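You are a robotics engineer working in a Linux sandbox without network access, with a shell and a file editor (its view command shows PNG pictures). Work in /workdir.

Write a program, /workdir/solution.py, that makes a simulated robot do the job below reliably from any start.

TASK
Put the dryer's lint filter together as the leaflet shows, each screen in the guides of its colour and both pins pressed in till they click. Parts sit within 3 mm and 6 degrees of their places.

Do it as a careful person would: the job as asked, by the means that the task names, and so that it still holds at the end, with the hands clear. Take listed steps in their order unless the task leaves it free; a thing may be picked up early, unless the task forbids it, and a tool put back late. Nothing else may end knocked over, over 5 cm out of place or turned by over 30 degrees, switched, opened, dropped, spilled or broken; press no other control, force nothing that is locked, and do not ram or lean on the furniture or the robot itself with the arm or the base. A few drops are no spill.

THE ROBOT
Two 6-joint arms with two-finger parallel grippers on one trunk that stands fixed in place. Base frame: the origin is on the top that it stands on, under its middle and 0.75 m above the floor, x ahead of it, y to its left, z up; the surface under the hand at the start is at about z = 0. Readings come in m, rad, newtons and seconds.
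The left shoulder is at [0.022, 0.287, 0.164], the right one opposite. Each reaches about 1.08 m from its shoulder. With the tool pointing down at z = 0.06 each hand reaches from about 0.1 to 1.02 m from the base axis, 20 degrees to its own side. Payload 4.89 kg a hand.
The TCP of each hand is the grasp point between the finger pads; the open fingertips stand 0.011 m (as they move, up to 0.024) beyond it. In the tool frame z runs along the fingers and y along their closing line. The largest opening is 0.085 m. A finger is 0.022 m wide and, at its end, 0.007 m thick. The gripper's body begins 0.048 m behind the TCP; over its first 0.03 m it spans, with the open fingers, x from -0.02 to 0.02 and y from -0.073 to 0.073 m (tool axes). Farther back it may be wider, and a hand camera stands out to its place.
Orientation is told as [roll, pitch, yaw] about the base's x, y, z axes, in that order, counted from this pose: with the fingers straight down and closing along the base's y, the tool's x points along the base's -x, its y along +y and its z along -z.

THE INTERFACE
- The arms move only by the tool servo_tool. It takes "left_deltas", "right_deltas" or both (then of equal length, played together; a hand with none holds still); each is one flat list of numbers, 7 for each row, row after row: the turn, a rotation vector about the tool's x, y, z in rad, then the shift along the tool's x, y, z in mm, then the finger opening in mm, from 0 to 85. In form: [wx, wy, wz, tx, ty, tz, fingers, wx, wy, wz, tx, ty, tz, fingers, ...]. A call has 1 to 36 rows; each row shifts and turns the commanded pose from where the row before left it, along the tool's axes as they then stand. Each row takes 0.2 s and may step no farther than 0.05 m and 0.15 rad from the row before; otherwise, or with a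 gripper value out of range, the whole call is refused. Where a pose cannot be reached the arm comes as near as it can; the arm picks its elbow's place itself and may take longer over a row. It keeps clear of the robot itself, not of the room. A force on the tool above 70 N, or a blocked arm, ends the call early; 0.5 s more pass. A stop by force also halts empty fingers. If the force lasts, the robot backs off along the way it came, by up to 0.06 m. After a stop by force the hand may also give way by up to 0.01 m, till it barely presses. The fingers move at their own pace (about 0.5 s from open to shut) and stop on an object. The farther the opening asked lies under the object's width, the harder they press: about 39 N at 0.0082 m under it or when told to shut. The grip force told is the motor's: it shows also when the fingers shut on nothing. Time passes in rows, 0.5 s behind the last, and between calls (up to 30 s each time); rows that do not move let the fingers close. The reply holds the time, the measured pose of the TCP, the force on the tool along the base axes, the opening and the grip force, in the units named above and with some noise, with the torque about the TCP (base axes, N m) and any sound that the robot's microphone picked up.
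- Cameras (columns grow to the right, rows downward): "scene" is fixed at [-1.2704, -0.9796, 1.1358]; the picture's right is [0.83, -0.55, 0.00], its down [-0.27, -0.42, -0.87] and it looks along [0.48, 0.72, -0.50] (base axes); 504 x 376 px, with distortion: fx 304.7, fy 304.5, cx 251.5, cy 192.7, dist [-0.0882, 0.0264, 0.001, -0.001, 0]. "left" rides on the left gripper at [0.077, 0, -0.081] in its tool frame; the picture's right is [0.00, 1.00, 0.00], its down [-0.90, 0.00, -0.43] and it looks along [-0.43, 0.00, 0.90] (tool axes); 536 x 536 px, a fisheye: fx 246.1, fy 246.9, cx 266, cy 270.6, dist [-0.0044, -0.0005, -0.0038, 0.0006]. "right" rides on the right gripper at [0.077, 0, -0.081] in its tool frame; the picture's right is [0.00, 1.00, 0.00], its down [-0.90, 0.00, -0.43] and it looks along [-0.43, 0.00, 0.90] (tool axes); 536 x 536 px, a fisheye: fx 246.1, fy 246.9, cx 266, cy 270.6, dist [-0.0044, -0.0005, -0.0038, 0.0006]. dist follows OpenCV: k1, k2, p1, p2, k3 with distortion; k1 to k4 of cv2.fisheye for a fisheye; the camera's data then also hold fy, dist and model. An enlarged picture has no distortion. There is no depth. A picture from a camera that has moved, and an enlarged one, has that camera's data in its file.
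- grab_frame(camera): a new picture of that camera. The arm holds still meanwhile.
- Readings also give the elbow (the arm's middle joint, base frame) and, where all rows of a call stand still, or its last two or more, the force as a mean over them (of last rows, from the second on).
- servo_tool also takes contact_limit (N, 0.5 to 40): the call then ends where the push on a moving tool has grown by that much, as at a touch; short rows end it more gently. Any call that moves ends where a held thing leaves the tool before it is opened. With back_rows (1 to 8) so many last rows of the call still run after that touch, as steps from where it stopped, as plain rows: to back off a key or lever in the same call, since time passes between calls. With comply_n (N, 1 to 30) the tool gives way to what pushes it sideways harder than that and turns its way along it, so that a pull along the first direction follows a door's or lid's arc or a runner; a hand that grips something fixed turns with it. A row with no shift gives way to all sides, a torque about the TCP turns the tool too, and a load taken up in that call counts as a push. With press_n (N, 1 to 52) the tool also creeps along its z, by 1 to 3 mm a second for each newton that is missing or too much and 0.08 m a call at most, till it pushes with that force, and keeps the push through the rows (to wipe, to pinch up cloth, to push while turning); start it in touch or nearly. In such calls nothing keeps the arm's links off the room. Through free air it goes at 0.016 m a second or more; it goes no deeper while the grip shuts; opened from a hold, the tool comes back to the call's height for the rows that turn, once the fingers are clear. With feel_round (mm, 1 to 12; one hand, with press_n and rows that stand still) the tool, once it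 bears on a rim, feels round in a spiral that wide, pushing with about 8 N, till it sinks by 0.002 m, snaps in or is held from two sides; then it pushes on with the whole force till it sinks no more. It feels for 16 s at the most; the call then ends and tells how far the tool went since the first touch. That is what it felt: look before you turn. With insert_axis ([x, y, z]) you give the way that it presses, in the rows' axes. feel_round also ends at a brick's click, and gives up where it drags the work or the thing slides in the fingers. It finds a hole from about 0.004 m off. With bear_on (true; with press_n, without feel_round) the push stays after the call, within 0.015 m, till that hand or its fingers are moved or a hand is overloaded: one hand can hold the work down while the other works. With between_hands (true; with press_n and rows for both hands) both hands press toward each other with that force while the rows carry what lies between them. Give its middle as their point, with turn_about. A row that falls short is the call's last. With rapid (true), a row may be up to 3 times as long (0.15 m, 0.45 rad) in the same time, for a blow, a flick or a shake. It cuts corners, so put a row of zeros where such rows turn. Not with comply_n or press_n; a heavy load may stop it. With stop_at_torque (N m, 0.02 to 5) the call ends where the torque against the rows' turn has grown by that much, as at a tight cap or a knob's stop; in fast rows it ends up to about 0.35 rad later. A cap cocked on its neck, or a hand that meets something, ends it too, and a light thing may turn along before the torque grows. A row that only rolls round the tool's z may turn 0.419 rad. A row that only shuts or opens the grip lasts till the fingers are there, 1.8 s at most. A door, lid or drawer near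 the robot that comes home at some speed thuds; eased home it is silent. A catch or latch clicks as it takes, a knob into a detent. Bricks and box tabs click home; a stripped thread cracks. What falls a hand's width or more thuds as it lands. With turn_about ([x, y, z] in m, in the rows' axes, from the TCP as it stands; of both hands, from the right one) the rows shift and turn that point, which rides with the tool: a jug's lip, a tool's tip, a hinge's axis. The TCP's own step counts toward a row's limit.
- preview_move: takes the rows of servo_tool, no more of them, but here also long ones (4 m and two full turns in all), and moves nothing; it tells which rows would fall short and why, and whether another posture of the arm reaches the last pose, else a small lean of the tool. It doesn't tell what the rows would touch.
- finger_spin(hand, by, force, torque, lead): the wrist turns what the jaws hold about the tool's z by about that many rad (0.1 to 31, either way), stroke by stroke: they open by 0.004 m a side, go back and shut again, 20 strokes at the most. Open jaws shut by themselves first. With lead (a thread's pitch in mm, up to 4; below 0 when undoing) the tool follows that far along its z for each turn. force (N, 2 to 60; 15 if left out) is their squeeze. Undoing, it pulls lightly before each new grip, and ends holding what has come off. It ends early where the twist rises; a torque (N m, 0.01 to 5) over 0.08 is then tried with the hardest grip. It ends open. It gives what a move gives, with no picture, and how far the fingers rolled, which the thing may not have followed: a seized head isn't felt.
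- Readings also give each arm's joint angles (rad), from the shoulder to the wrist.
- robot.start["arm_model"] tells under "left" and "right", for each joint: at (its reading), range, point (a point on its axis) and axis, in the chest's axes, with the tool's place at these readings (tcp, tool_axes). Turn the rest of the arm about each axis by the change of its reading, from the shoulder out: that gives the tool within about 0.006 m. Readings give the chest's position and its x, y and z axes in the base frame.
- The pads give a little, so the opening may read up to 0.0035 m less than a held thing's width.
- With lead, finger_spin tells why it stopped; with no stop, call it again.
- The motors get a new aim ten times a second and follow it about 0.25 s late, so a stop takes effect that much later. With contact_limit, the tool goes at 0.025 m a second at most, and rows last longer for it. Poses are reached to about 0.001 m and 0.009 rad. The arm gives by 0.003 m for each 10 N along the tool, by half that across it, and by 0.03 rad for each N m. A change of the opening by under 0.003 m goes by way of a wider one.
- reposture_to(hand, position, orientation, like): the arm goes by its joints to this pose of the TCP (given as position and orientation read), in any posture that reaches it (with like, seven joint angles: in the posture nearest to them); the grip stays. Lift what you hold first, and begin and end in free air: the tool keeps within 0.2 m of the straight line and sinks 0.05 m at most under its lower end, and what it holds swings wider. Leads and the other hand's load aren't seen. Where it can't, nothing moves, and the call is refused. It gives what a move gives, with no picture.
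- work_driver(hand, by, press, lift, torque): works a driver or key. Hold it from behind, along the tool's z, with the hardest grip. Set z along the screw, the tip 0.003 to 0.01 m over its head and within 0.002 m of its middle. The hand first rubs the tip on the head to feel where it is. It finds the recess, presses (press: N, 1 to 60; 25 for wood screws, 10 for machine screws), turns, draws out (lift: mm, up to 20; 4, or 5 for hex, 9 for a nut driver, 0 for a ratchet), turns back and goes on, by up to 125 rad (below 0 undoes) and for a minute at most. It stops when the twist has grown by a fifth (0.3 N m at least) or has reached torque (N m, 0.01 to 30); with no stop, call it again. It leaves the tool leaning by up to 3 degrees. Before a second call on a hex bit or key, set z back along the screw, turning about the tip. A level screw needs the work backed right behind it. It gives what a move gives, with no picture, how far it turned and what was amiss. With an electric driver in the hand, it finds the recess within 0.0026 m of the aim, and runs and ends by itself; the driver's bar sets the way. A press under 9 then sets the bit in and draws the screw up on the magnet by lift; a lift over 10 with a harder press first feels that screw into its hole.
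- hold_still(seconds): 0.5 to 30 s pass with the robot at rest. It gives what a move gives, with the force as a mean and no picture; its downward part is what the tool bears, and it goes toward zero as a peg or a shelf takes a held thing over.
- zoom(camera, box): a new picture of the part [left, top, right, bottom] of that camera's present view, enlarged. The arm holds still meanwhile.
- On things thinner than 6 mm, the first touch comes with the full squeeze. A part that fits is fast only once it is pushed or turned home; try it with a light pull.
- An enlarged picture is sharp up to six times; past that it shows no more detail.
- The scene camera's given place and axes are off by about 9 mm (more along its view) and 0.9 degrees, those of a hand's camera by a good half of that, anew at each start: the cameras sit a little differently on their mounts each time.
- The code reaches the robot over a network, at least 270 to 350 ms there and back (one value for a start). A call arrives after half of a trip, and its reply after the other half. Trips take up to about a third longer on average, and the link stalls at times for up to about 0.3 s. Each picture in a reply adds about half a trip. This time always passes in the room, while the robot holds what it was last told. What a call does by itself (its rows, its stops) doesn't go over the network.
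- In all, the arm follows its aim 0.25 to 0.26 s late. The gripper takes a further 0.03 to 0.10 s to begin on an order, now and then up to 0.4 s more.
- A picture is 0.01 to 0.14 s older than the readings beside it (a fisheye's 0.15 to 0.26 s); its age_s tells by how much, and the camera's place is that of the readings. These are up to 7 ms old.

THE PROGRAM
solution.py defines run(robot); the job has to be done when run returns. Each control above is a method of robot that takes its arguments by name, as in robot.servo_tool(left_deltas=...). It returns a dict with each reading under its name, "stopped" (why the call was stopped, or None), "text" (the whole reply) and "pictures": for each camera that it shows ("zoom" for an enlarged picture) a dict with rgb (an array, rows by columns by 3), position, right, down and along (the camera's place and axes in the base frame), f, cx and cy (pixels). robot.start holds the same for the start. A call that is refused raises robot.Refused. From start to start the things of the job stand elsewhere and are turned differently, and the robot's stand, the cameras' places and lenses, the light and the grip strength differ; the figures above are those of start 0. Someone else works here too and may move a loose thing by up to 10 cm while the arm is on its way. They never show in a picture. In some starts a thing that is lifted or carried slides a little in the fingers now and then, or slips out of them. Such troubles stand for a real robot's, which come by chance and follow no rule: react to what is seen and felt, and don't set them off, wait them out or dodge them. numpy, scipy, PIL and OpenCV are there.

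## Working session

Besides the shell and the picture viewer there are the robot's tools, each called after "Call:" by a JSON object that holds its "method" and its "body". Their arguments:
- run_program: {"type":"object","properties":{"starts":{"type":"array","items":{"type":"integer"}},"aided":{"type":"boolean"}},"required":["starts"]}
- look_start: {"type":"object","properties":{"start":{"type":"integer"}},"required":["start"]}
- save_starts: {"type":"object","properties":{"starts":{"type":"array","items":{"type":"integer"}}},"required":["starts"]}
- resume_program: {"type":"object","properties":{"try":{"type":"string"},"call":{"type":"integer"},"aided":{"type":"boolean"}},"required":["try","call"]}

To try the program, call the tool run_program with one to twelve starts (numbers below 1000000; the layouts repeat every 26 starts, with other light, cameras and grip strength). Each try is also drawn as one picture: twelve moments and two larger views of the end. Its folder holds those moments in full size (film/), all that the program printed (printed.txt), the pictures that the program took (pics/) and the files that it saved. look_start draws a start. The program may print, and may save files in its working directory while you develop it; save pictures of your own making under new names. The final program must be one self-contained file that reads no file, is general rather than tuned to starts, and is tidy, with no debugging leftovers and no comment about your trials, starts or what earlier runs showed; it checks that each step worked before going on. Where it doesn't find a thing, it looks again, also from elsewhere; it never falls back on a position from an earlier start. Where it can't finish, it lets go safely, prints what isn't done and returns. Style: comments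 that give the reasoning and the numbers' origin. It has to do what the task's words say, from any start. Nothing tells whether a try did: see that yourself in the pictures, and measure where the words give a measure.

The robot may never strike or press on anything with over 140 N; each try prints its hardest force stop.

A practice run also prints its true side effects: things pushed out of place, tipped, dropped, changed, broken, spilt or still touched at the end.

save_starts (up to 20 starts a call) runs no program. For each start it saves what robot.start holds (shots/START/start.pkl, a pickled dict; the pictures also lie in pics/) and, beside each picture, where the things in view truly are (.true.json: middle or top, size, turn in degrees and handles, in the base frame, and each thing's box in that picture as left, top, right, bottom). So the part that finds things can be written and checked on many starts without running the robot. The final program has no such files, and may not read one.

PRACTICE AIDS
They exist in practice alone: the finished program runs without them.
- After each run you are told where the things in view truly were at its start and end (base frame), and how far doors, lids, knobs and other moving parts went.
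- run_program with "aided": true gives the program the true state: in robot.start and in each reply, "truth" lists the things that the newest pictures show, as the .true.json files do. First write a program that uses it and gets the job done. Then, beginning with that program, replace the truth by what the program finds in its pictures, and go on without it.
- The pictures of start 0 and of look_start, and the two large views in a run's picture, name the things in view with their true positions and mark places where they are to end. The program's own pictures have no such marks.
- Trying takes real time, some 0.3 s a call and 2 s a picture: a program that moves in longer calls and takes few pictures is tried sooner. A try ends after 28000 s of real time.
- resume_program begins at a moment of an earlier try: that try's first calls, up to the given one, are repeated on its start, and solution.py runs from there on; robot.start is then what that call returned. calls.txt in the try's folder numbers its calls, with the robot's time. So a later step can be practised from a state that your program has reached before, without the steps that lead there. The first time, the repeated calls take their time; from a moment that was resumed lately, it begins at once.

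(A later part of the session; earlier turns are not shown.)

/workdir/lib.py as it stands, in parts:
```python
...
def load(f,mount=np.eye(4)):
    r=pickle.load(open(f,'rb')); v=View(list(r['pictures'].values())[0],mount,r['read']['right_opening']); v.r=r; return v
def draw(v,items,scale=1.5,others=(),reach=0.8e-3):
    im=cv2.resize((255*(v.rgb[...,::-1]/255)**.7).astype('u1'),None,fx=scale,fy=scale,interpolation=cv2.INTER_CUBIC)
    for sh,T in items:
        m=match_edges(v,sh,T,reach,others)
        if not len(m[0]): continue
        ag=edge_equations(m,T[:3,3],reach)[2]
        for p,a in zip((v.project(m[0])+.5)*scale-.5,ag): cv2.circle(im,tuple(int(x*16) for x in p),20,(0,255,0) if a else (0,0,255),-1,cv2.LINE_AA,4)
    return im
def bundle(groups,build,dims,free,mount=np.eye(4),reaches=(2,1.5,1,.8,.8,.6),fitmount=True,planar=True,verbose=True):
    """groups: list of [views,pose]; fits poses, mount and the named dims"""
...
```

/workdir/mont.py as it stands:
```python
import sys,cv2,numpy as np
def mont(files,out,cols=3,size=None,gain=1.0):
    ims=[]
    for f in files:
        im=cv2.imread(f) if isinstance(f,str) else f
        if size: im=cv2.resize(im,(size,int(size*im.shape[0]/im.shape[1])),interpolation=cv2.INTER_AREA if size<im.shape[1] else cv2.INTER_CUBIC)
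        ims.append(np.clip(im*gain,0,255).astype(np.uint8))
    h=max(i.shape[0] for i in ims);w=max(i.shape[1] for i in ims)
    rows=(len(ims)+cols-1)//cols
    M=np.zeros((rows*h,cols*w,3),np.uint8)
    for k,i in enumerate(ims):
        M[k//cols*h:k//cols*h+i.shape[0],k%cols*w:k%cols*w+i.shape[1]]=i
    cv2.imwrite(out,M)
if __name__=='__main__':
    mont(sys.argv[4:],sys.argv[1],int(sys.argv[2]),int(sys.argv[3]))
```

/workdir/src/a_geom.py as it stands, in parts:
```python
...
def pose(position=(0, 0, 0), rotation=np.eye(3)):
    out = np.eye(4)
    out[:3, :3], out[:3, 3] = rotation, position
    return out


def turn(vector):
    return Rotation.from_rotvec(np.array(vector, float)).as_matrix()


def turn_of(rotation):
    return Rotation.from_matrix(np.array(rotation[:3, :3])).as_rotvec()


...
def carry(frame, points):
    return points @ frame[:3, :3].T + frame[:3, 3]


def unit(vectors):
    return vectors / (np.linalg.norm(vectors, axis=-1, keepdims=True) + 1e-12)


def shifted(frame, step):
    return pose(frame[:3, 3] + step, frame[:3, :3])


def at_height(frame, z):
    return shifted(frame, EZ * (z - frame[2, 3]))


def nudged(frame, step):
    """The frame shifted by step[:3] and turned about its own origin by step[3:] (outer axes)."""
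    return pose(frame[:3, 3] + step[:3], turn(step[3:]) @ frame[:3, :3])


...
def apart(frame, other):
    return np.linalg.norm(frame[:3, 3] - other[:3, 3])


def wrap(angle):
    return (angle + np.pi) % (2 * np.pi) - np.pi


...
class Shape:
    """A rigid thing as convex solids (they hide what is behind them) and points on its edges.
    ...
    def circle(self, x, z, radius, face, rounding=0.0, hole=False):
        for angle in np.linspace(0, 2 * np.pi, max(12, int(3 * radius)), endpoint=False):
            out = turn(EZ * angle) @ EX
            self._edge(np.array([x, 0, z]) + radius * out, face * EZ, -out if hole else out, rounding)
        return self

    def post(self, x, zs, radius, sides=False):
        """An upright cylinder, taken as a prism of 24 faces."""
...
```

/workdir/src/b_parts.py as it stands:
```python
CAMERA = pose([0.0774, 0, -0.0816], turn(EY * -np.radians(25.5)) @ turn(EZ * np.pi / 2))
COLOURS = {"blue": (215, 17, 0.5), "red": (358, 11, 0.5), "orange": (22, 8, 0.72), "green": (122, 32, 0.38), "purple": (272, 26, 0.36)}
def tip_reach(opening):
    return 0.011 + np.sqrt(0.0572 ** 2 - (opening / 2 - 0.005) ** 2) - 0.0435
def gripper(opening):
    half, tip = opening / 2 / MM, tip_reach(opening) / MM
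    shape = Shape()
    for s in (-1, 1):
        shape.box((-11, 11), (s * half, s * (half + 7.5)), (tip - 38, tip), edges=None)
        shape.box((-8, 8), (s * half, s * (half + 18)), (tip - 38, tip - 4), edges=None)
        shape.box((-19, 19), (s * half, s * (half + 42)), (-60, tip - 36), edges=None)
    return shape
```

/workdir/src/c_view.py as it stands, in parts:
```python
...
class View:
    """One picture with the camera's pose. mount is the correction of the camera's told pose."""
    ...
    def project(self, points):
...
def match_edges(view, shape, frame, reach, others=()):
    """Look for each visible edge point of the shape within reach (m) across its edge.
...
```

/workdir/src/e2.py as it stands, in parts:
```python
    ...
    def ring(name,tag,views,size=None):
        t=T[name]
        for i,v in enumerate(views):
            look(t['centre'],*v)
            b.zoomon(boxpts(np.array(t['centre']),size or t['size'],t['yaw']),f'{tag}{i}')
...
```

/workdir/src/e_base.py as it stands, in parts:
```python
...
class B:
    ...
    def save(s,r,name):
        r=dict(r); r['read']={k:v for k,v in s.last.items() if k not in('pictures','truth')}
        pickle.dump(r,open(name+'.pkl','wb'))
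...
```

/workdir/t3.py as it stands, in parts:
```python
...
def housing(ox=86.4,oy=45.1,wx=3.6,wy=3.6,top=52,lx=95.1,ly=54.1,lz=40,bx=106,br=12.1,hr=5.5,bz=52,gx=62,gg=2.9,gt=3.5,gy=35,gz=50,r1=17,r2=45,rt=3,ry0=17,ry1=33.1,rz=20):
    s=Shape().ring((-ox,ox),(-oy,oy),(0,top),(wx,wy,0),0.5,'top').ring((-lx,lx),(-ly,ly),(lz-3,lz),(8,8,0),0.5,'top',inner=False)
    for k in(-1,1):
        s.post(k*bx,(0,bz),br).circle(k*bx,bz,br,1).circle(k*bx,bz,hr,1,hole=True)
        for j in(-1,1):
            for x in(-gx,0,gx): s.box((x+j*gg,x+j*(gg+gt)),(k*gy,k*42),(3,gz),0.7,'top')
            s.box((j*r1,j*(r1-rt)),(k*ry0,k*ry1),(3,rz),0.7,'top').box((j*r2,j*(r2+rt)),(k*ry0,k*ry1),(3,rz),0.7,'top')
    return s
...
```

```bash
cd /workdir; cat > t4.py <<'E'
from lib import *
from scipy.optimize import least_squares
V=[load(f'runs/005_start18/L{i}.pkl') for i in range(10)]
sift=cv2.SIFT_create(enable_precise_upscale=True);K=[sift.detectAndCompute(cv2.normalize(v.rgb.mean(2),None,0,255,cv2.NORM_MINMAX).astype('u1'),None) for v in V]
pairs=[]
for i in range(10):
    for j in range(i):
        m=[a for a,b in cv2.BFMatcher().knnMatch(K[i][1],K[j][1],k=2) if a.distance<.7*b.distance]
        if len(m)<15: continue
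        a=np.array([K[i][0][x.queryIdx].pt for x in m]);b=np.array([K[j][0][x.trainIdx].pt for x in m])
        _,k=cv2.findHomography(a,b,cv2.RANSAC,1.0);k=k.ravel()>0
        if k.sum()>25: pairs.append((i,j,a[k],b[k]))
print(len(pairs),[len(p[2]) for p in pairs])
R0=np.diag([-1.,1,-1])
for mode in('cam','read'):
  for intr in (0,1):
    if mode=='read':
        for v in V: v.told=pose(v.r['read']['right_position'],Rotation.from_euler('xyz',v.r['read']['right_orientation']).as_matrix()@R0)@CAMERA
    def res(x):
        M=nudged(np.eye(4),x[:6]); n=x[6:9]; r=[]
        for v in V:
            v.mount=M; v.centre=np.array([v.picture['cx'],v.picture['cy']])+intr*x[9:11]; v.focal=np.ones(2)*v.picture['f']*(1+intr*x[11])
        for i,j,a,b in pairs:
            d=V[i].ray(a);e=V[i].eye;P=e+d*((1-n@e)/(d@n))[:,None]; r.append((V[j].project(P)-b).ravel())
        return np.concatenate(r)
    s=least_squares(res,np.r_[np.zeros(6),2.15,0,-1,0,0,0],loss='soft_l1',x_scale='jac')
    print(mode,s.x,np.sqrt(np.mean(s.fun**2)),1/s.x[6],-s.x[8]/s.x[6])
    if mode=='cam' and not intr: np.save('m18.npy',s.x[:6])
G=[gap(CAMERA,inv(pose(v.r['read']['right_position'],Rotation.from_euler('xyz',v.r['read']['right_orientation']).as_matrix()@R0))@v.told) for v in map(load,glob.glob('runs/00[45]*/*.pkl'))]
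print(np.mean(G,0)*1e3,np.std(G,0)*1e3)
E
python3 t4.py
```

```text
45 [160, 81, 49, 121, 115, 73, 182, 176, 77, 143, 163, 124, 29, 46, 121, 198, 139, 133, 74, 158, 148, 132, 186, 45, 145, 160, 135, 85, 90, 77, 74, 46, 56, 82, 107, 42, 78, 81, 28, 84, 73, 100, 57, 111, 63]
cam [ 0.0057 -0.0014  0.0028 -0.0083 -0.0067  0.0077  2.1739 -0.0014 -1.2589  0.      0.      0.    ] 0.6606562816694984 0.4600083503034604 0.5791232918525165
cam [ 0.0053 -0.0014  0.0024 -0.0086 -0.0075  0.0074  2.1738  0.0014 -1.2603 -1.871   0.3718  0.0017] 0.6368269422192304 0.4600167312695433 0.5797449539038011
read [ 0.0046 -0.0009  0.0028 -0.0078 -0.0032  0.0076  2.1729 -0.001  -1.2568  0.      0.      0.    ] 0.7474750340578608 0.4602209287488415 0.5783839635695386
read [ 0.0042 -0.0007  0.0047 -0.0073 -0.0023  0.0074  2.1726  0.0016 -1.2507 -0.4701  0.2504 -0.0072] 0.6774281125764952 0.46028516463937796 0.5756996154260363
[-20.0648   6.898  -10.3952   6.8895  27.6095  -9.784 ] [140.61    48.8858  73.2059  53.3906 193.6035  61.1166]
```

```bash
cd /workdir; python3 - <<'E'
src=open('t4.py').read().split("for mode")[0]
exec(src)
rd=lambda v: pose(v.r['read']['right_position'],Rotation.from_euler('xyz',v.r['read']['right_orientation']).as_matrix()@R0)@CAMERA
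def res(x):
    M=nudged(np.eye(4),x[:6]); n=x[6:9]; r=[]; d=x[9:].reshape(-1,6)
    for v,k in zip(V,d): v.mount=nudged(np.eye(4),k)@M
    for i,j,a,b in pairs:
        dd=V[i].ray(a);e=V[i].eye;P=e+dd*((1-n@e)/(dd@n))[:,None]; r.append((V[j].project(P)-b).ravel())
    return np.r_[np.concatenate(r),(d/[5e-4,5e-4,5e-4,1.5e-3,1.5e-3,1.5e-3]).ravel()*.6]
s=least_squares(res,np.r_[np.load('m18.npy'),2.17,0,-1.25,np.zeros(60)],loss='soft_l1',x_scale='jac')
print(s.x[:9],np.sqrt(np.mean(s.fun**2)))
np.set_printoptions(precision=2)
for v,k in zip(V,s.x[9:].reshape(-1,6)): print(k*1e3,gap(np.eye(4),inv(v.told)@rd(v))*1e3, v.picture['f'])
G=[gap(CAMERA,CAMERA@inv(rd(v))@v.told) for v in map(load,[f for f in glob.glob('runs/00[45]*/*.pkl') if 'scene' not in f])]
print(np.mean(G,0)*1e3,np.std(G,0)*1e3)
E
```

```text
45 [160, 81, 49, 121, 115, 73, 182, 176, 77, 143, 163, 124, 29, 46, 121, 198, 139, 133, 74, 158, 148, 132, 186, 45, 145, 160, 135, 85, 90, 77, 74, 46, 56, 82, 107, 42, 78, 81, 28, 84, 73, 100, 57, 111, 63]
[ 0.0043 -0.0014  0.0027 -0.0087 -0.0026  0.0084  2.1747  0.004  -1.2591] 0.32309789470702965
[-0.27 -0.07  0.1   0.25 -0.2   0.09] [-0.38 -1.13 -0.2  -2.25 -3.64  1.46] 758.0
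[ 0.18 -0.04 -0.4  -0.69 -0.81 -0.2 ] [-0.32 -0.83 -0.05 -1.65 -1.23  0.86] 754.0
[-0.38 -0.07  0.13  0.02  0.6  -0.66] [ 0.06 -1.22 -0.43 -0.67 -1.97 -0.52] 887.9
[-0.05  0.32 -0.21 -0.14  0.15  0.28] [-0.14 -0.53 -0.07 -1.99 -1.41  1.64] 814.8
[ 0.13  0.38 -0.24  0.18 -0.57 -0.17] [-0.27 -0.65 -0.33 -1.77 -1.44 -0.76] 683.8
[ 0.3  -0.01  0.05  0.18  0.2   0.09] [-0.   -0.46 -0.05 -0.09 -1.83  1.4 ] 659.5
[ 0.13 -0.05  0.11  0.   -0.29  0.22] [-0.37 -1.06 -0.22 -2.7  -0.86  1.56] 750.0
[ 0.08 -0.06  0.05  0.19 -0.15 -0.23] [ 0.36 -0.94  0.   -1.   -2.4   0.67] 742.2
[-0.19 -0.2  -0.03 -0.26  0.36 -0.4 ] [-0.23 -1.07 -0.08 -0.75 -1.12  0.95] 559.8
[ 0.04 -0.13  0.44  0.25  0.7   1.04] [ 0.23 -0.38  0.53  0.36  0.49  3.  ] 543.0
[-0.38  0.05 -0.14 -0.58  0.5  -1.23] [0.52 0.27 0.23 1.15 1.36 1.18]
```

```bash
cd /workdir; python3 - <<'E'
from lib import *
mont([draw(load(f'runs/005_start18/{n}.pkl'),[],1)[::-1,::-1] for n in 's0 s1 p0 t0 f1 c1 c2 c3 r1'.split()],'v/a.png',3)
E
```

```text
(no output)
```

View /workdir/v/a.png

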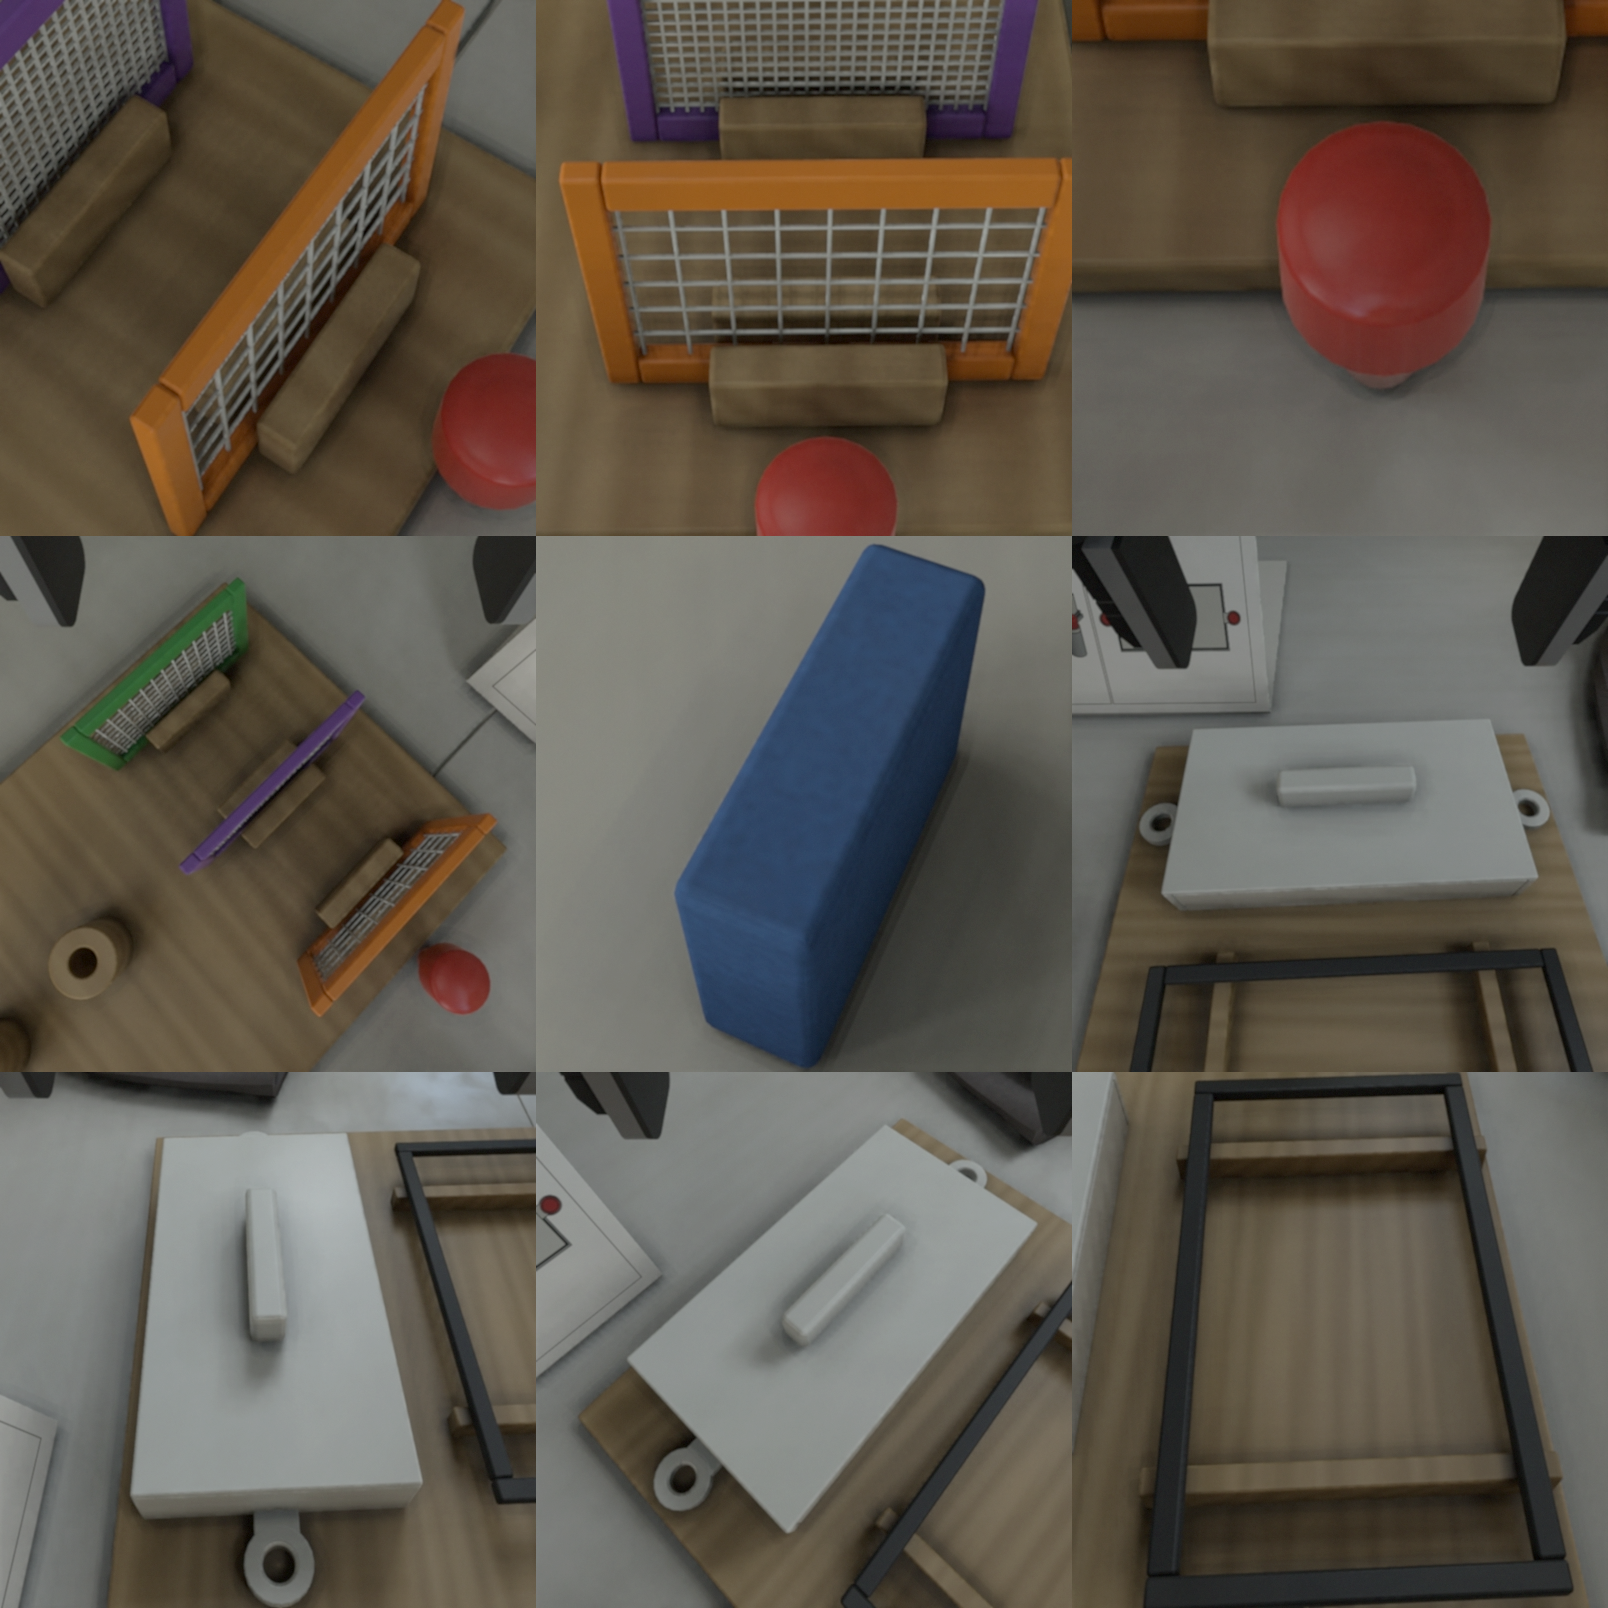

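```bash
cd /workdir; cat > t5.py <<'E'
from lib import *
from t3 import housing,D
import inspect
M=nudged(np.eye(4),np.array([0.0045,-0.0014,0.0027,-0.0087,-0.003,0.0082]))
L=lambda p:[load(f,M) for f in sorted(glob.glob(f'runs/005_start18/{p}.pkl'))]
P=lambda x,y,z,a:pose([x,y,z],turn(EZ*np.radians(a)))
def scan(G,build,D,k,vals):
    sc=[]
    for x in vals:
        sh=build(**{**D,k:x}); s=0;n=0
        for vs,T in G:
            for v in vs:
                m=match_edges(v,sh,T,1e-3); s+=np.sum(m[3]*np.exp(-(m[2]/4e-4)**2)); n+=len(m[2])
        sc.append(s/n)
    D[k]=float(vals[np.argmax(sc)]); print(k,D[k],end='; ')
G=[[L('h?'),P(.29,.018,0,-90)]]
D.update(bz=47,lz=36,lx=94.1)
for k,v in (('bz',np.arange(40,53,.5)),('lz',np.arange(30,45,.5)),('rz',np.arange(14,30,.5)),('gz',np.arange(44,53,.5))): scan(G,housing,D,k,v)
M,D=bundle(G,housing,D,list(D),M,reaches=(2,1.5,1.5,1,1,.8,.8,.6,.6));print(gap(np.eye(4),G[0][1]))
ims=[draw(v,[(housing(**D),G[0][1])]) for v in G[0][0][1:5:3]]
def cover(x=89.5,y=49.1,h=31,hx=35,hy=7,ht=47,bx=106,br=12.1,hr=5.5,lz=6.5,l0=2.5):
    s=Shape().box((-x,x),(-y,y),(0,h),.5).box((-hx,hx),(-hy,hy),(h,ht),2,'top')
    for k in(-1,1): s.post(k*bx,(l0,lz),br).circle(k*bx,lz,br,1).circle(k*bx,lz,hr,1,hole=True)
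    return s
def seal(x=92.5,y=52.5,h=6,bx=6,by=7): return Shape('black').ring((-x,x),(-y,y),(0,h),(bx,by,0),.8)
def screen(y=39,z=31,t=2,by=6,bz=6,colour='orange'): return Shape(colour).ring((-t,t),(-y,y),(-z,z),(0,by,bz),.7)
def foam(x=12.1,y=39,z=30.1): return Shape('blue').box((-x,x),(-y,y),(-z,z),2.5)
df=lambda f:{k:p.default for k,p in inspect.signature(f).parameters.items() if k!='colour'}
G=[[L('c?'),P(.378,-.245,.008,-88)]];D=df(cover)
for k,v in (('h',np.arange(26,38,.5)),('lz',np.arange(3,12,.5)),('x',np.arange(87,92,.5)),('hx',np.arange(30,40,.5))): scan(G,cover,D,k,v)
_,D=bundle(G,cover,D,list(D),M,fitmount=False);print(gap(np.eye(4),G[0][1]))
ims+=[draw(G[0][0][3],[(cover(**D),G[0][1])])]
G=[[L('r?'),P(.248,-.249,.02,-88)]];D=df(seal)
_,D=bundle(G,seal,D,list(D),M,fitmount=False);print(gap(np.eye(4),G[0][1]))
G=[[L('[st]?'),P(.365,.198,.039,-90)]];D=df(screen)
_,D=bundle(G,screen,D,list(D),M,fitmount=False);print(gap(np.eye(4),G[0][1]))
ims+=[draw(G[0][0][0],[(screen(**D),G[0][1])])]
G=[[L('f?'),P(.12,.135,.03,-29)]];D=df(foam)
_,D=bundle(G,foam,D,list(D),M,fitmount=False);print(gap(np.eye(4),G[0][1]))
mont(ims,'v/a.png',2)
E
python3 t5.py
```

```text
bz 46.5; lz 40.0; rz 29.5; gz 49.5; agree [0.85 0.79 0.86 0.88 0.84 0.88] rms 0.6756578374856146 mount [ 0.0057 -0.0013  0.0047 -0.0073 -0.009   0.0158] {'ox': 85.55, 'oy': 43.83, 'wx': 2.4, 'wy': 4.43, 'top': 51.63, 'lx': 92.92, 'ly': 53.87, 'lz': 39.52, 'bx': 105.04, 'br': 12.06, 'hr': 4.52, 'bz': 45.96, 'gx': 59.58, 'gg': 2.58, 'gt': 3.9, 'gy': 33.42, 'gz': 51.69, 'r1': 17.05, 'r2': 45.45, 'rt': 3.43, 'ry0': 15.58, 'ry1': 32.57, 'rz': 30.11}
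[ 0.2898  0.0183  0.      0.      0.     -1.5781]
h 26.5; lz 3.0; x 89.5; hx 33.5; agree [0.98 0.93 0.91 0.9 ] rms 0.6906455047822203 mount [ 0.0057 -0.0013  0.0047 -0.0073 -0.009   0.0158] {'x': 88.43, 'y': 48.65, 'h': 28.62, 'hx': 34.12, 'hy': 6.99, 'ht': 45.1, 'bx': 105.38, 'br': 12.17, 'hr': 5.32, 'lz': 5.5, 'l0': 2.5}
[ 0.3776 -0.2444  0.008   0.      0.     -1.5465]
agree [0.96 0.92 0.95] rms 0.6479550171532824 mount [ 0.0057 -0.0013  0.0047 -0.0073 -0.009   0.0158] {'x': 91.79, 'y': 51.99, 'h': 5.55, 'bx': 7.3, 'by': 7.21}
[ 0.2475 -0.249   0.02    0.      0.     -1.5461]
agree [0.65 0.84 0.68] rms 0.6859577277171653 mount [ 0.0057 -0.0013  0.0047 -0.0073 -0.009   0.0158] {'y': 38.91, 'z': 31.31, 't': 1.79, 'by': 5.25, 'bz': 8.52}
[ 0.3648  0.1988  0.039  -0.     -0.     -1.5779]
agree [1. 1.] rms 0.42771102214621926 mount [ 0.0057 -0.0013  0.0047 -0.0073 -0.009   0.0158] {'x': 11.69, 'y': 38.35, 'z': 29.61}
[ 0.12    0.136   0.03   -0.     -0.     -0.5103]
```

View /workdir/v/a.png

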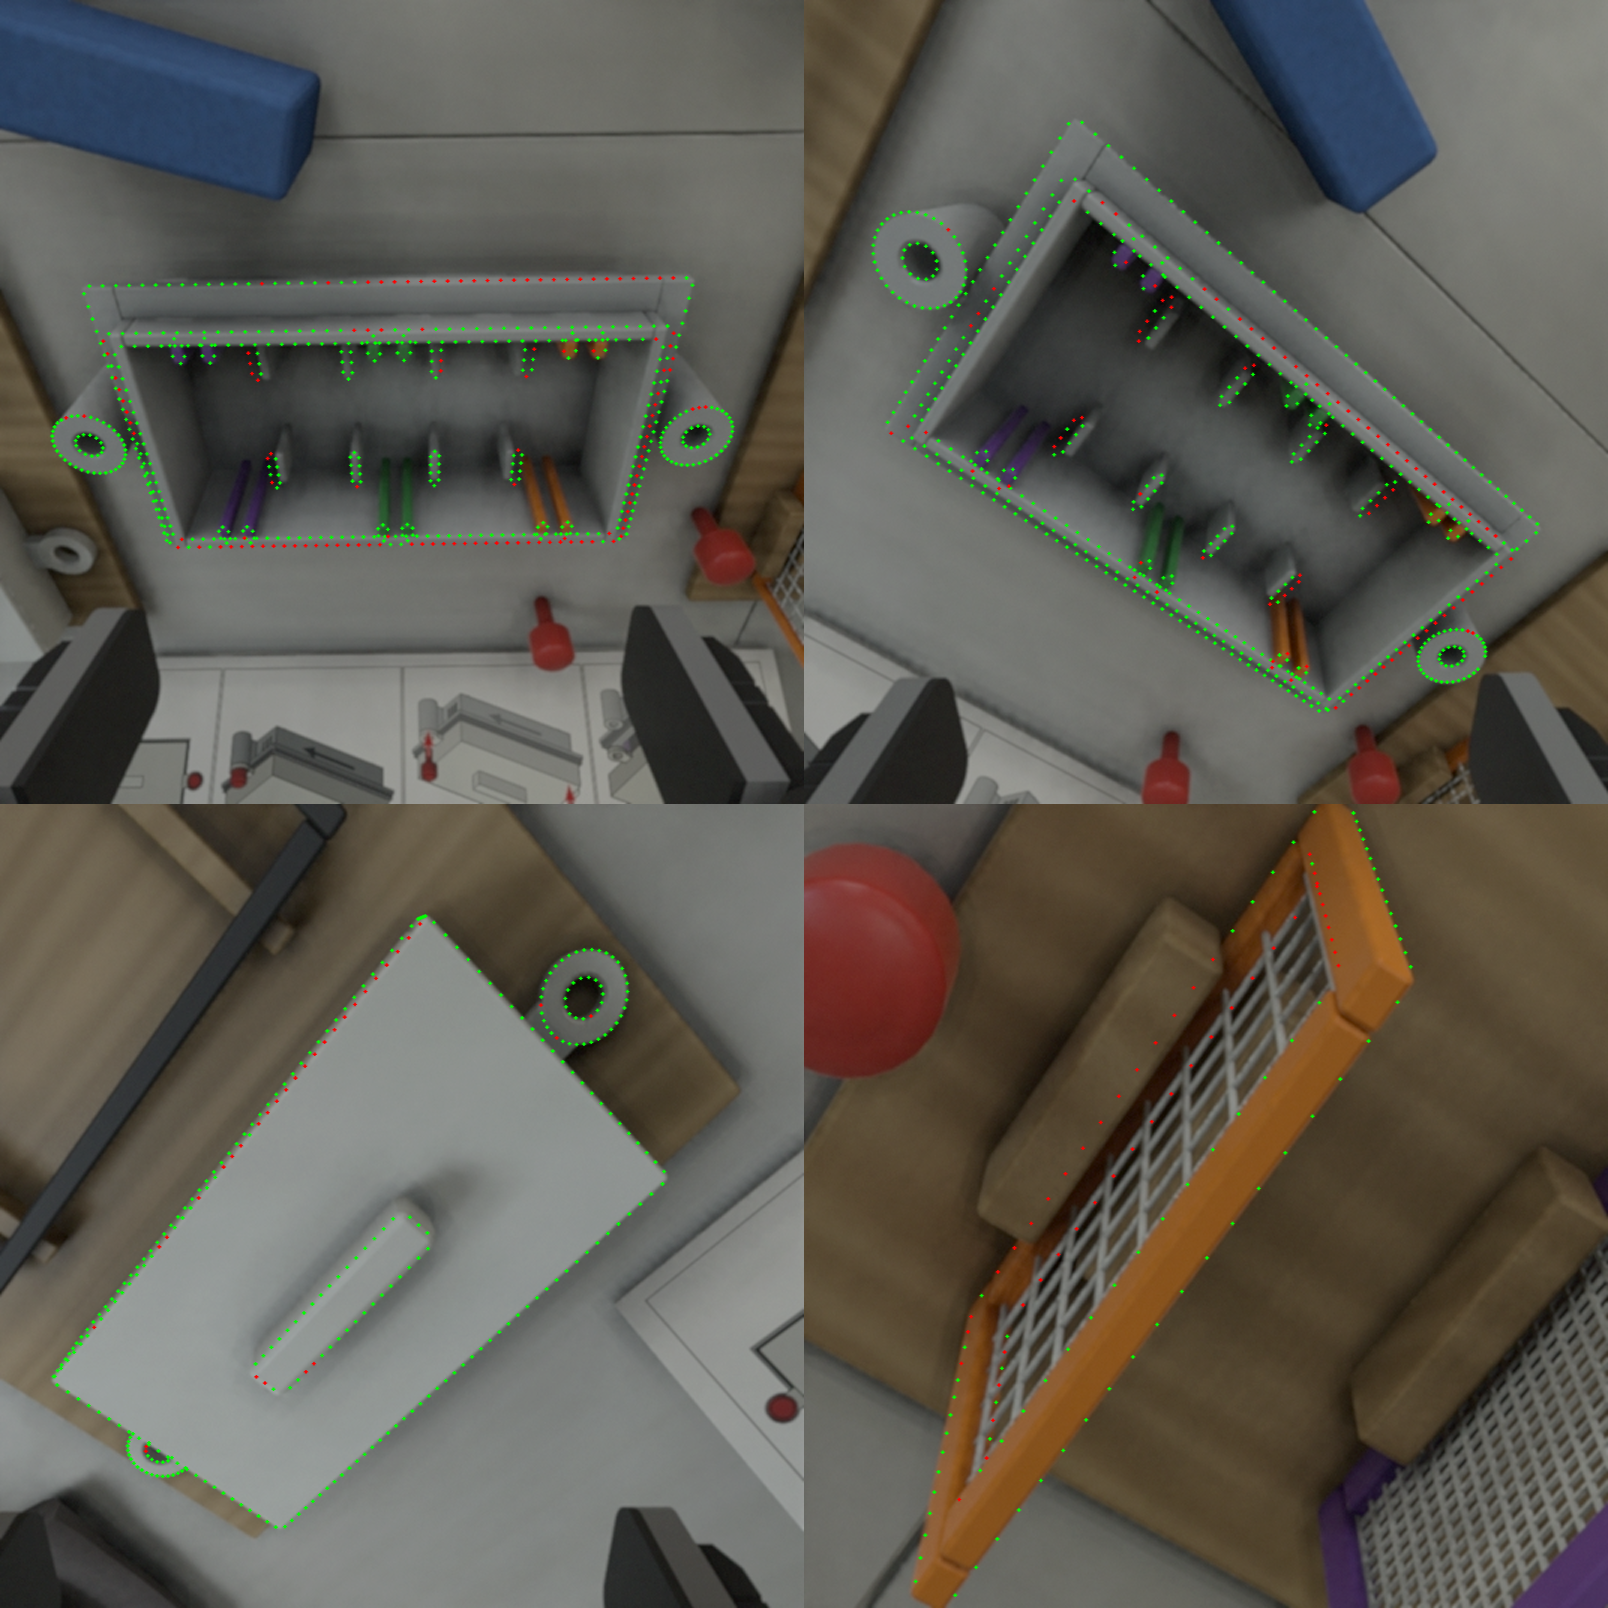

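```bash
cd /workdir; cat > t6.py <<'E'
from lib import *
from t3 import housing,D
import inspect
df=lambda f:{k:p.default for k,p in inspect.signature(f).parameters.items() if k!='colour'}
M=nudged(np.eye(4),np.array([0.0045,-0.0014,0.0027,-0.0087,-0.003,0.0082]))
def fingers(w=42.7,t=7.5,x=11.1,tip=11,ln=37.5,pz=-48,px=-15):
    s=Shape('black')
    for k in(-1,1): s.box((-x,x),(k*w,k*(w+t)),(tip-ln,tip))
    s.box((px,15),(-18,18),(-80,pz))
    return s
v=load('runs/005_start18/g85z.pkl',M);v.fingers=None
M6=nudged(np.eye(4),np.array([0.0021,0.0094,0.0046,0.0012,0.001,-0.005]))
u=load('runs/004_start6/g85z.pkl',M6);u.fingers=None
mont([draw(x,[(fingers(),x.tool)],3)[300:1100] for x in (v,u)],'v/a.png',1)
E
python3 t6.py
```

```text
(no output)
```

View /workdir/v/a.png

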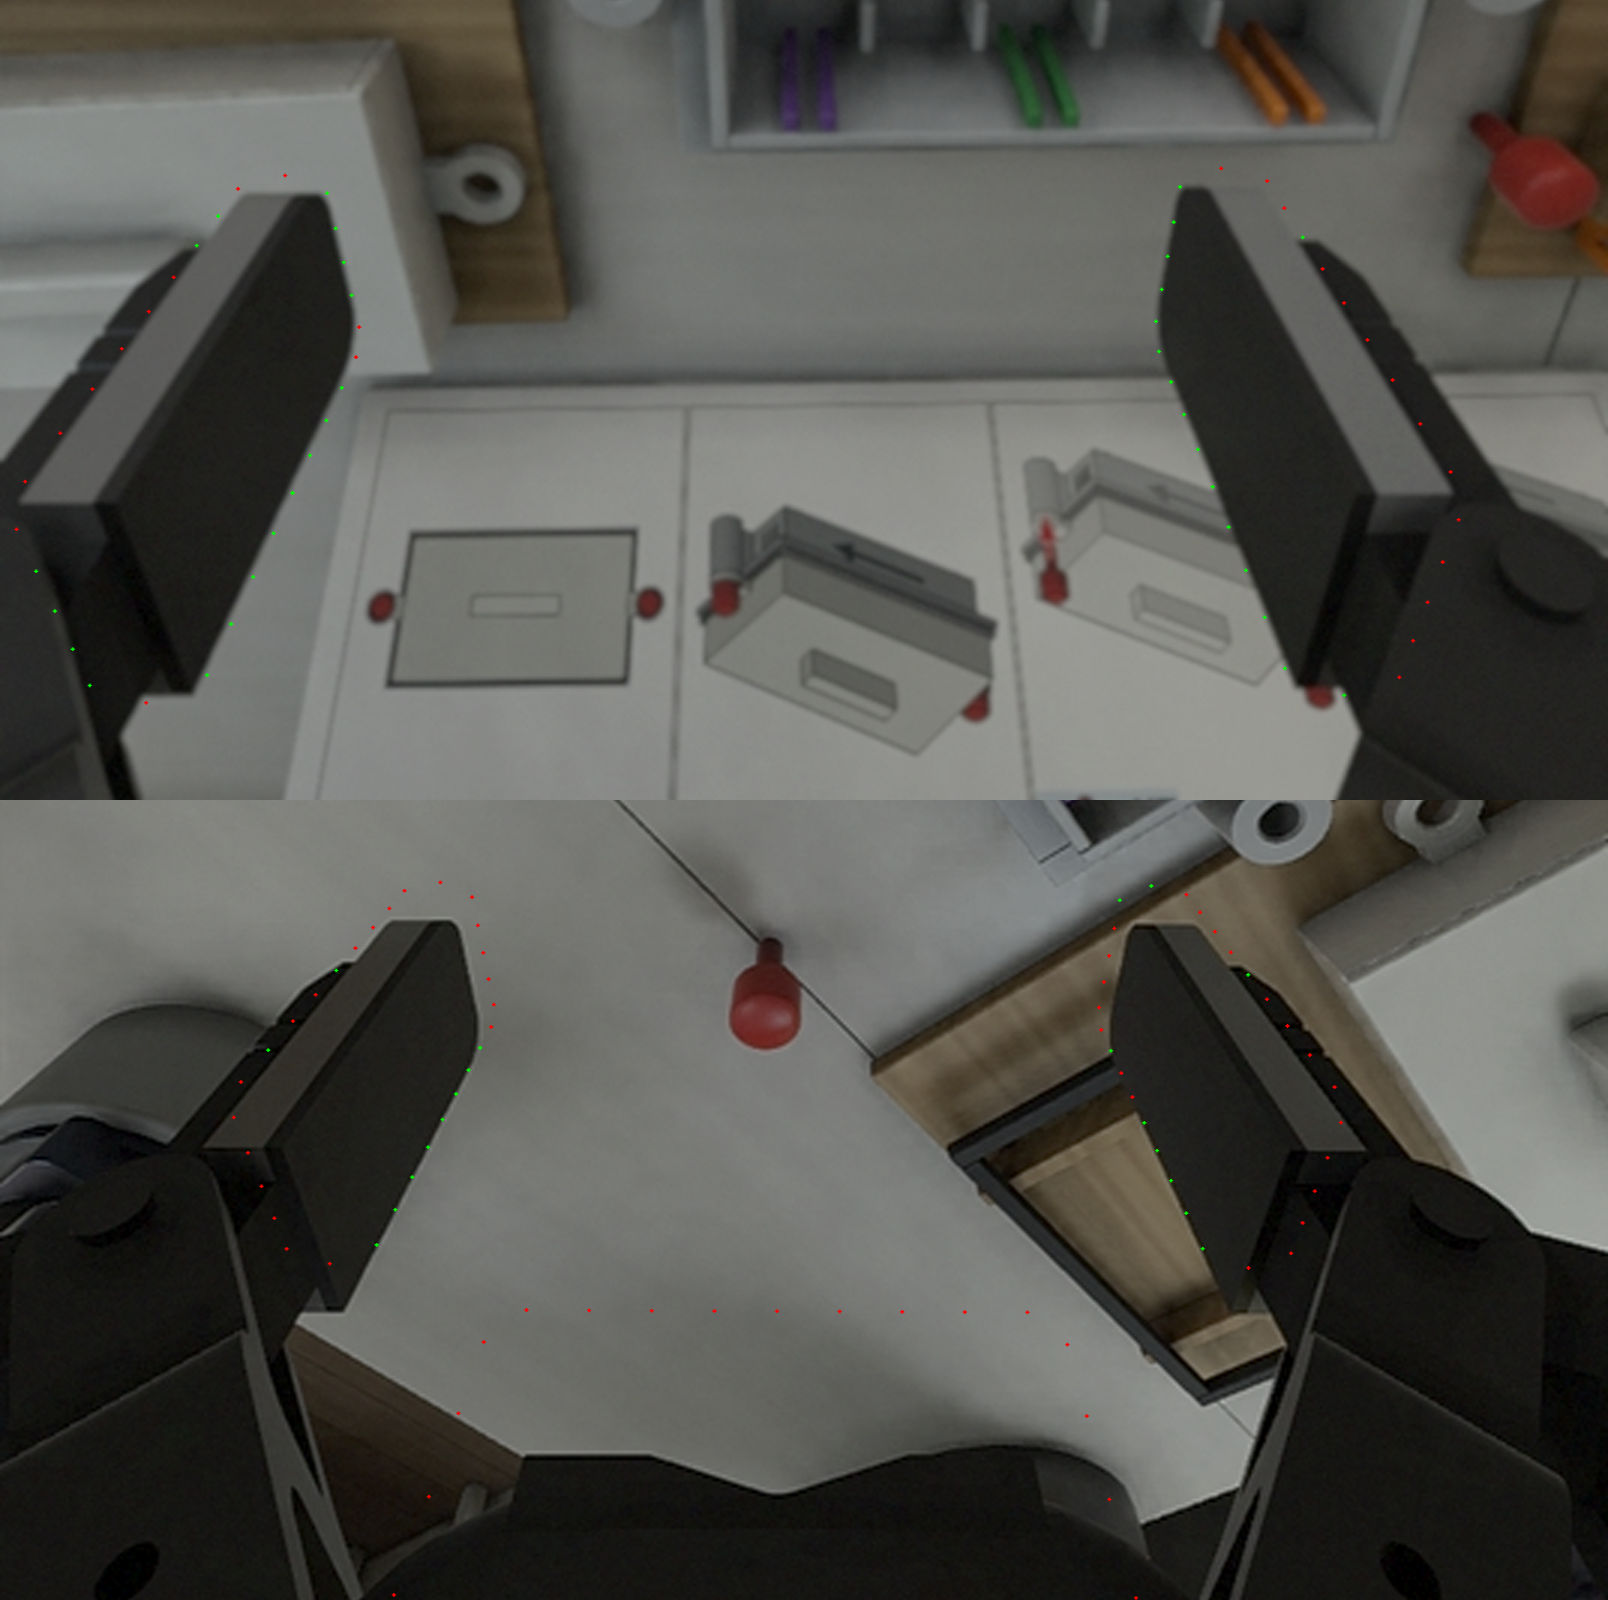

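```bash
cd /workdir; cat > src/d_arm.py <<'E'
# ---------------------------------------------------------------- an arm

class Trouble(Exception):
    """A step didn't work out; the caller looks again and tries anew."""


class Arm:
    """Kinematics of one arm and its moves, given as poses of the tool in the base frame."""

    def __init__(self, robot, side):
        self.robot, self.side, self.reply = robot, side, robot.start
        self.asked = MAX_OPENING
        self.heard = ""
        model = robot.start["arm_model"][side]
        chest = pose(robot.start["chest position"], np.array(robot.start["chest axes"]).T)
        self.at, self.range = np.array(model["at"]), np.array(model["range"])
        self.points = carry(chest, np.array(model["point"]))
        self.axes = unit(np.array(model["axis"]) @ chest[:3, :3].T)
        self.home = chest @ pose(model["tcp"], turn(turn_of(np.array(model["tool_axes"]).T)))
        self.base = self.points[0] * [1, 1, 0]
        # The arms mirror each other: the first joint turns the right one to the left, and the reverse.
        self.mirror = np.sign(self.axes[0, 2])
        steps = np.diff(self.points[[1, 3, 4]], axis=0)
        self.upper, self.fore = np.linalg.norm(np.cross(steps, self.axes[1]), axis=1)
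        self.offset = (self.points[5] - self.points[0]) @ self.axes[1]
        self.wrist = (self.points[6] - self.points[4]) @ self.axes[5] * -self.mirror
        self.length = (self.home[:3, 3] - self.points[5]) @ self.home[:3, 2]

    def read(self, name):
        return np.array(self.reply[f"{self.side}_{name}"])

    @property
    def tool(self):
        return pose(self.read("position"), Rotation.from_euler("xyz", self.read("orientation")).as_matrix() @ DOWN)

    @property
    def opening(self):
        return float(self.read("opening"))

    def forward(self, joints):
        frame = np.eye(4)
        for point, axis, angle in zip(self.points, self.axes, joints - self.at):
            rotation = turn(axis * angle)
            frame = frame @ pose(point - rotation @ point, rotation)
        return frame @ self.home

    def solve(self, frame):
        """Joints for a tool pose (elbow up, wrist outward) with the places of the arm's outer joints, or None."""
        along = frame[:3, 2]
        hand = frame[:3, 3] - self.length * along
        out = hand - self.points[0]
        radius = np.hypot(out[0], out[1])
        if radius < 1.15 * abs(self.offset):
            return None
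        heading = np.arctan2(out[1], out[0]) - np.arcsin(self.offset / radius)
        ahead, across = turn(EZ * heading)[:, :2].T
        link = unit(np.cross(along, across))
        wrist = hand - self.wrist * link
        far, high = (wrist - self.points[0]) @ ahead, wrist[2] - self.points[1, 2]
        bend = (far ** 2 + high ** 2 - self.upper ** 2 - self.fore ** 2) / (2 * self.upper * self.fore)
        # Near a straight elbow or a wrist in line with it, small moves need fast joints.
        if abs(bend) > 0.975 or abs(along @ across) > 0.9:
            return None
        elbow = np.arccos(bend)
        shoulder = np.arctan2(far, high) - np.arctan2(self.fore * np.sin(elbow), self.upper + self.fore * bend)
        joints = np.array([self.mirror * wrap(heading), shoulder, 0, elbow,
                           shoulder + elbow + np.arctan2(link[2], link @ ahead),
                           np.arccos(self.mirror * along @ across),
                           -self.mirror * np.arctan2(-link @ frame[:3, 1], -link @ frame[:3, 0])])
        margin = np.minimum(0.1, np.ptp(self.range, axis=1) / 2)
        if np.any(joints < self.range[:, 0] + margin) or np.any(joints > self.range[:, 1] - margin):
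            return None
        return joints, np.array([hand, wrist, wrist - 1.1 * self.offset * across])

    def route(self, start, goal, height):
        """Poses from start to goal: up to height, across, and down. The last joint stays in its range."""
        ends = [at_height(frame, max(frame[2, 3], height)) for frame in (start, goal)]
        solved = [self.solve(frame) for frame in ends]
        if solved[1] is None:
            return None
        first = self.read("joint angles") if solved[0] is None else solved[0][0]
        last = solved[1][0]
        nearest = min(0.3, *(np.linalg.norm((frame[:3, 3] - self.base)[:2]) for frame in ends))
        count = int(max(apart(*ends) / 0.15, np.abs(last - first).max() / 0.7)) + 1
        between = []
        for share in np.arange(1, count) / count:
            out = ends[0][:3, 3] + share * (ends[1][:3, 3] - ends[0][:3, 3]) - self.base
            # A straight line could cut too close past the arm's own foot.
            out[:2] *= max(1, nearest / np.linalg.norm(out[:2]))
            between.append(pose(self.base + out, self.forward(first + share * (last - first))[:3, :3]))
        return [ends[0], *between, ends[1], goal]

    def _rows(self, poses, step, twist):
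        rows, frame = [], self.tool
        for goal in poses:
            shift, spin = goal[:3, 3] - frame[:3, 3], turn_of(inv(frame) @ goal)
            count = int(np.ceil(max(np.linalg.norm(shift) / step, np.linalg.norm(spin) / twist) - 1e-6))
            for k in range(count):
                axes = frame[:3, :3] @ turn(spin * k / count)
                rows.append([*spin / count, *axes.T @ shift / count / MM, self.asked / MM])
            frame = goal
        return rows

    def _deltas(self, rows):
        return {f"{self.side}_deltas": [float(value) for row in rows for value in row]}

    def _servo(self, rows, **options):
        for first in range(0, len(rows), MAX_ROWS):
            self.reply = self.robot.servo_tool(**self._deltas(rows[first:first + MAX_ROWS]), **options)
            self.heard += str(self.reply.get("sound", ""))
            if self.reply["stopped"]:
                break
        return self.reply["stopped"]

    def reaches(self, poses):
        """Whether the arm can follow these poses from where it is, by the robot's own check."""
        if poses is None or any(self.solve(frame) is None for frame in poses[1:]):
            return False
        rows = self._rows(poses, 1.0, 1.5)
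        try:
            return not rows or "fall short" not in self.robot.preview_move(**self._deltas(rows[:MAX_ROWS]))["text"]
        except self.robot.Refused:
            return False

    def move(self, poses, step=0.035, twist=0.14, rest=1, **options):
        """Follow the poses at step metres and twist radians a row. Gives why it was stopped, or None."""
        return self._servo(self._rows(poses, step, twist) + [[0] * 6 + [self.asked / MM]] * rest, **options)

    def shift(self, by, step=0.01, **options):
        return self.move([shifted(self.tool, by)], step, **options)

    def grip(self, opening, pace=1.0):
        """Ask for an opening, at pace metres a row."""
        count = max(1, int(np.ceil(abs(opening - self.asked) / pace)))
        ramp = np.linspace(self.asked, opening, count + 1)[1:]
        self.asked = opening
        return self._servo([[0] * 6 + [width / MM] for width in [*ramp, opening]])

    def park(self):
        """Swing round to behind the robot, by the side that the hand is on.

        The upper arm stays upright and the hand high, so that no link sweeps over the counter.
        """
        joints = self.read("joint angles")
        upright = np.array([joints[0], -0.05, 0, 0.65, 0.6, np.pi / 2, joints[6]])
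        inward = abs(self.tool[1, 3]) < abs(self.base[1])
        behind = np.r_[2.2 if inward else -2.7, upright[1:]]
        path = [*np.linspace(joints, upright, 8)[1:], *np.linspace(upright, behind, 20)[1:]]
        return self.move([self.forward(step) for step in path], step=0.045)


E
cat > src/e_eye.py <<'E'
def zoom_box(view,points):
    local=carry(inv(view.camera),points); plane=local[:,:2]/np.maximum(local[:,2:],0.02)
    plane=np.clip(plane,-1.6,1.6)
    middle,half=(plane.min(0)+plane.max(0))/2,np.ptp(plane,axis=0).max()/2
    low,high=middle-half,middle+half
    far=np.maximum(abs(low),abs(high))
    px=view.project(carry(view.camera,np.array([[low[0],far[1],1],[far[0],low[1],1],[high[0],far[1],1],[far[0],high[1],1]])))
    return [float(np.clip(px[k,k%2],0,535)) for k in range(4)]
import pickle
def run(robot):
    L=Arm(robot,'left'); A=Arm(robot,'right')
    for a in (L,A): print(a.solve(a.tool)[0].round(3),a.read('joint angles'),a.upper,a.fore,a.offset,a.wrist,a.length)
    def save(r,name):
        r=dict(r); r['read']={k:v for k,v in A.reply.items() if k not in('pictures','truth')}
        pickle.dump(r,open(name+'.pkl','wb')); return r
    def zoom(pts,name):
        v=View(robot.start['pictures']['right']); v.told=A.tool@CAMERA
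        return save(robot.zoom(camera='right',box=zoom_box(v,np.array(pts))),name)
    def tile(c,h): return [[c[0]+i*h[0],c[1]+j*h[1],z] for i in(-1,1) for j in(-1,1) for z in (0,.05)]
    def go(T,h=.15):
        r=A.route(A.tool,T,h); ok=A.reaches(r)
        if ok: A.move(r)
        print('go',T[:3,3].round(3),ok,(gap(A.tool,T)*1e3).round(1),A.reply['stopped'],A.reply['time_s']); return ok
    print('park',L.park(),L.read('joint angles'))
    y=A.tool[1,3]
    go(pose([.33,y,.3],DOWN),.3)
    zoom(carry(A.tool,np.array([[11,i*.056/MM,z] for i in(-1,1) for z in(-28,20)])*MM),'fingers')
    r=save(robot.grab_frame(camera='right'),'fish0')
    H=[t for t in r['truth'] if t['name']=='filter housing'][0]; c=np.array(H['centre'])
    go(pose([.34,c[1],.3],DOWN),.3)
    save(robot.grab_frame(camera='right'),'fish1')
    for k in(-1,0,1): zoom(tile([.26,c[1]+.27*k],[.22,.14]),f'tile{k+1}')
    go(pose([.3,c[1]+.2,.28],turn(EZ*.6)@DOWN),.28)
    save(robot.grab_frame(camera='right'),'fish2')
    hp=carry(pose(c*[1,1,0],turn(EZ*np.radians(H['yaw']))),np.array(tile([0,0],[.125,.06])))
    zoom(hp,'h0')
    head=np.arctan2(*(c-A.base)[1::-1])
    for i,(d,off) in enumerate([(-1.9,.04),(-.3,-.04),(1.3,.06)]):
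        R=turn(EZ*(head+d))
        if go(pose(c*[1,1,0]+R@[off,0,.14],R@DOWN)): zoom(hp,f'h{i+1}')
    zoom(carry(A.tool,np.array([[11,i*.056/MM,z] for i in(-1,1) for z in(-28,20)])*MM),'fingers2')
    p=robot.start['pictures']['scene']; q=np.array([p['right'],p['down'],p['along']])@(A.tool[:3,3]+[0,0,.1]-p['position']); u=q[:2]/q[2]*p['f']+[p['cx'],p['cy']]
    save(robot.zoom(camera='scene',box=[float(x) for x in np.r_[u-35,u+35]]),'scene')
E
cat src/{a_geom,b_parts}.py > /dev/null; cat >> src/b_parts.py <<'E'
DOWN = np.diag([-1.0, 1.0, -1.0])
MAX_OPENING = 0.085
MAX_ROWS = 36
E
cat src/{a_geom,b_parts,c_view,d_arm,e_eye}.py > solution.py; python3 - <<'E'
exec(open('/workdir/solution.py').read())
class R: start=pickle.load(open('/workdir/shots/0/start.pkl','rb'))
rng=np.random.default_rng(0)
for s in('left','right'):
    a=Arm(R,s)
    for k in range(3):
        q=a.at+rng.normal(size=7)*.3*[1,1,0,1,1,1,3][0]; q[2]=0
        r=a.solve(a.forward(q)); print(None if r is None else (r[0]-q).round(4))
E
```

```text
[ 0.0003 -0.      0.     -0.0001 -0.0001 -0.     -0.0001]
[ 0.0002 -0.0001  0.     -0.0001 -0.0001 -0.0001 -0.0001]
[ 0.0002 -0.0001  0.     -0.0001 -0.0001 -0.0001 -0.0001]
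[-0.0004  0.0002  0.     -0.0001  0.0001 -0.     -0.0001]
[-0.0004  0.0002  0.     -0.      0.0001 -0.     -0.0001]
[-0.0004  0.0001  0.      0.0001  0.0001 -0.0001 -0.0001]
```

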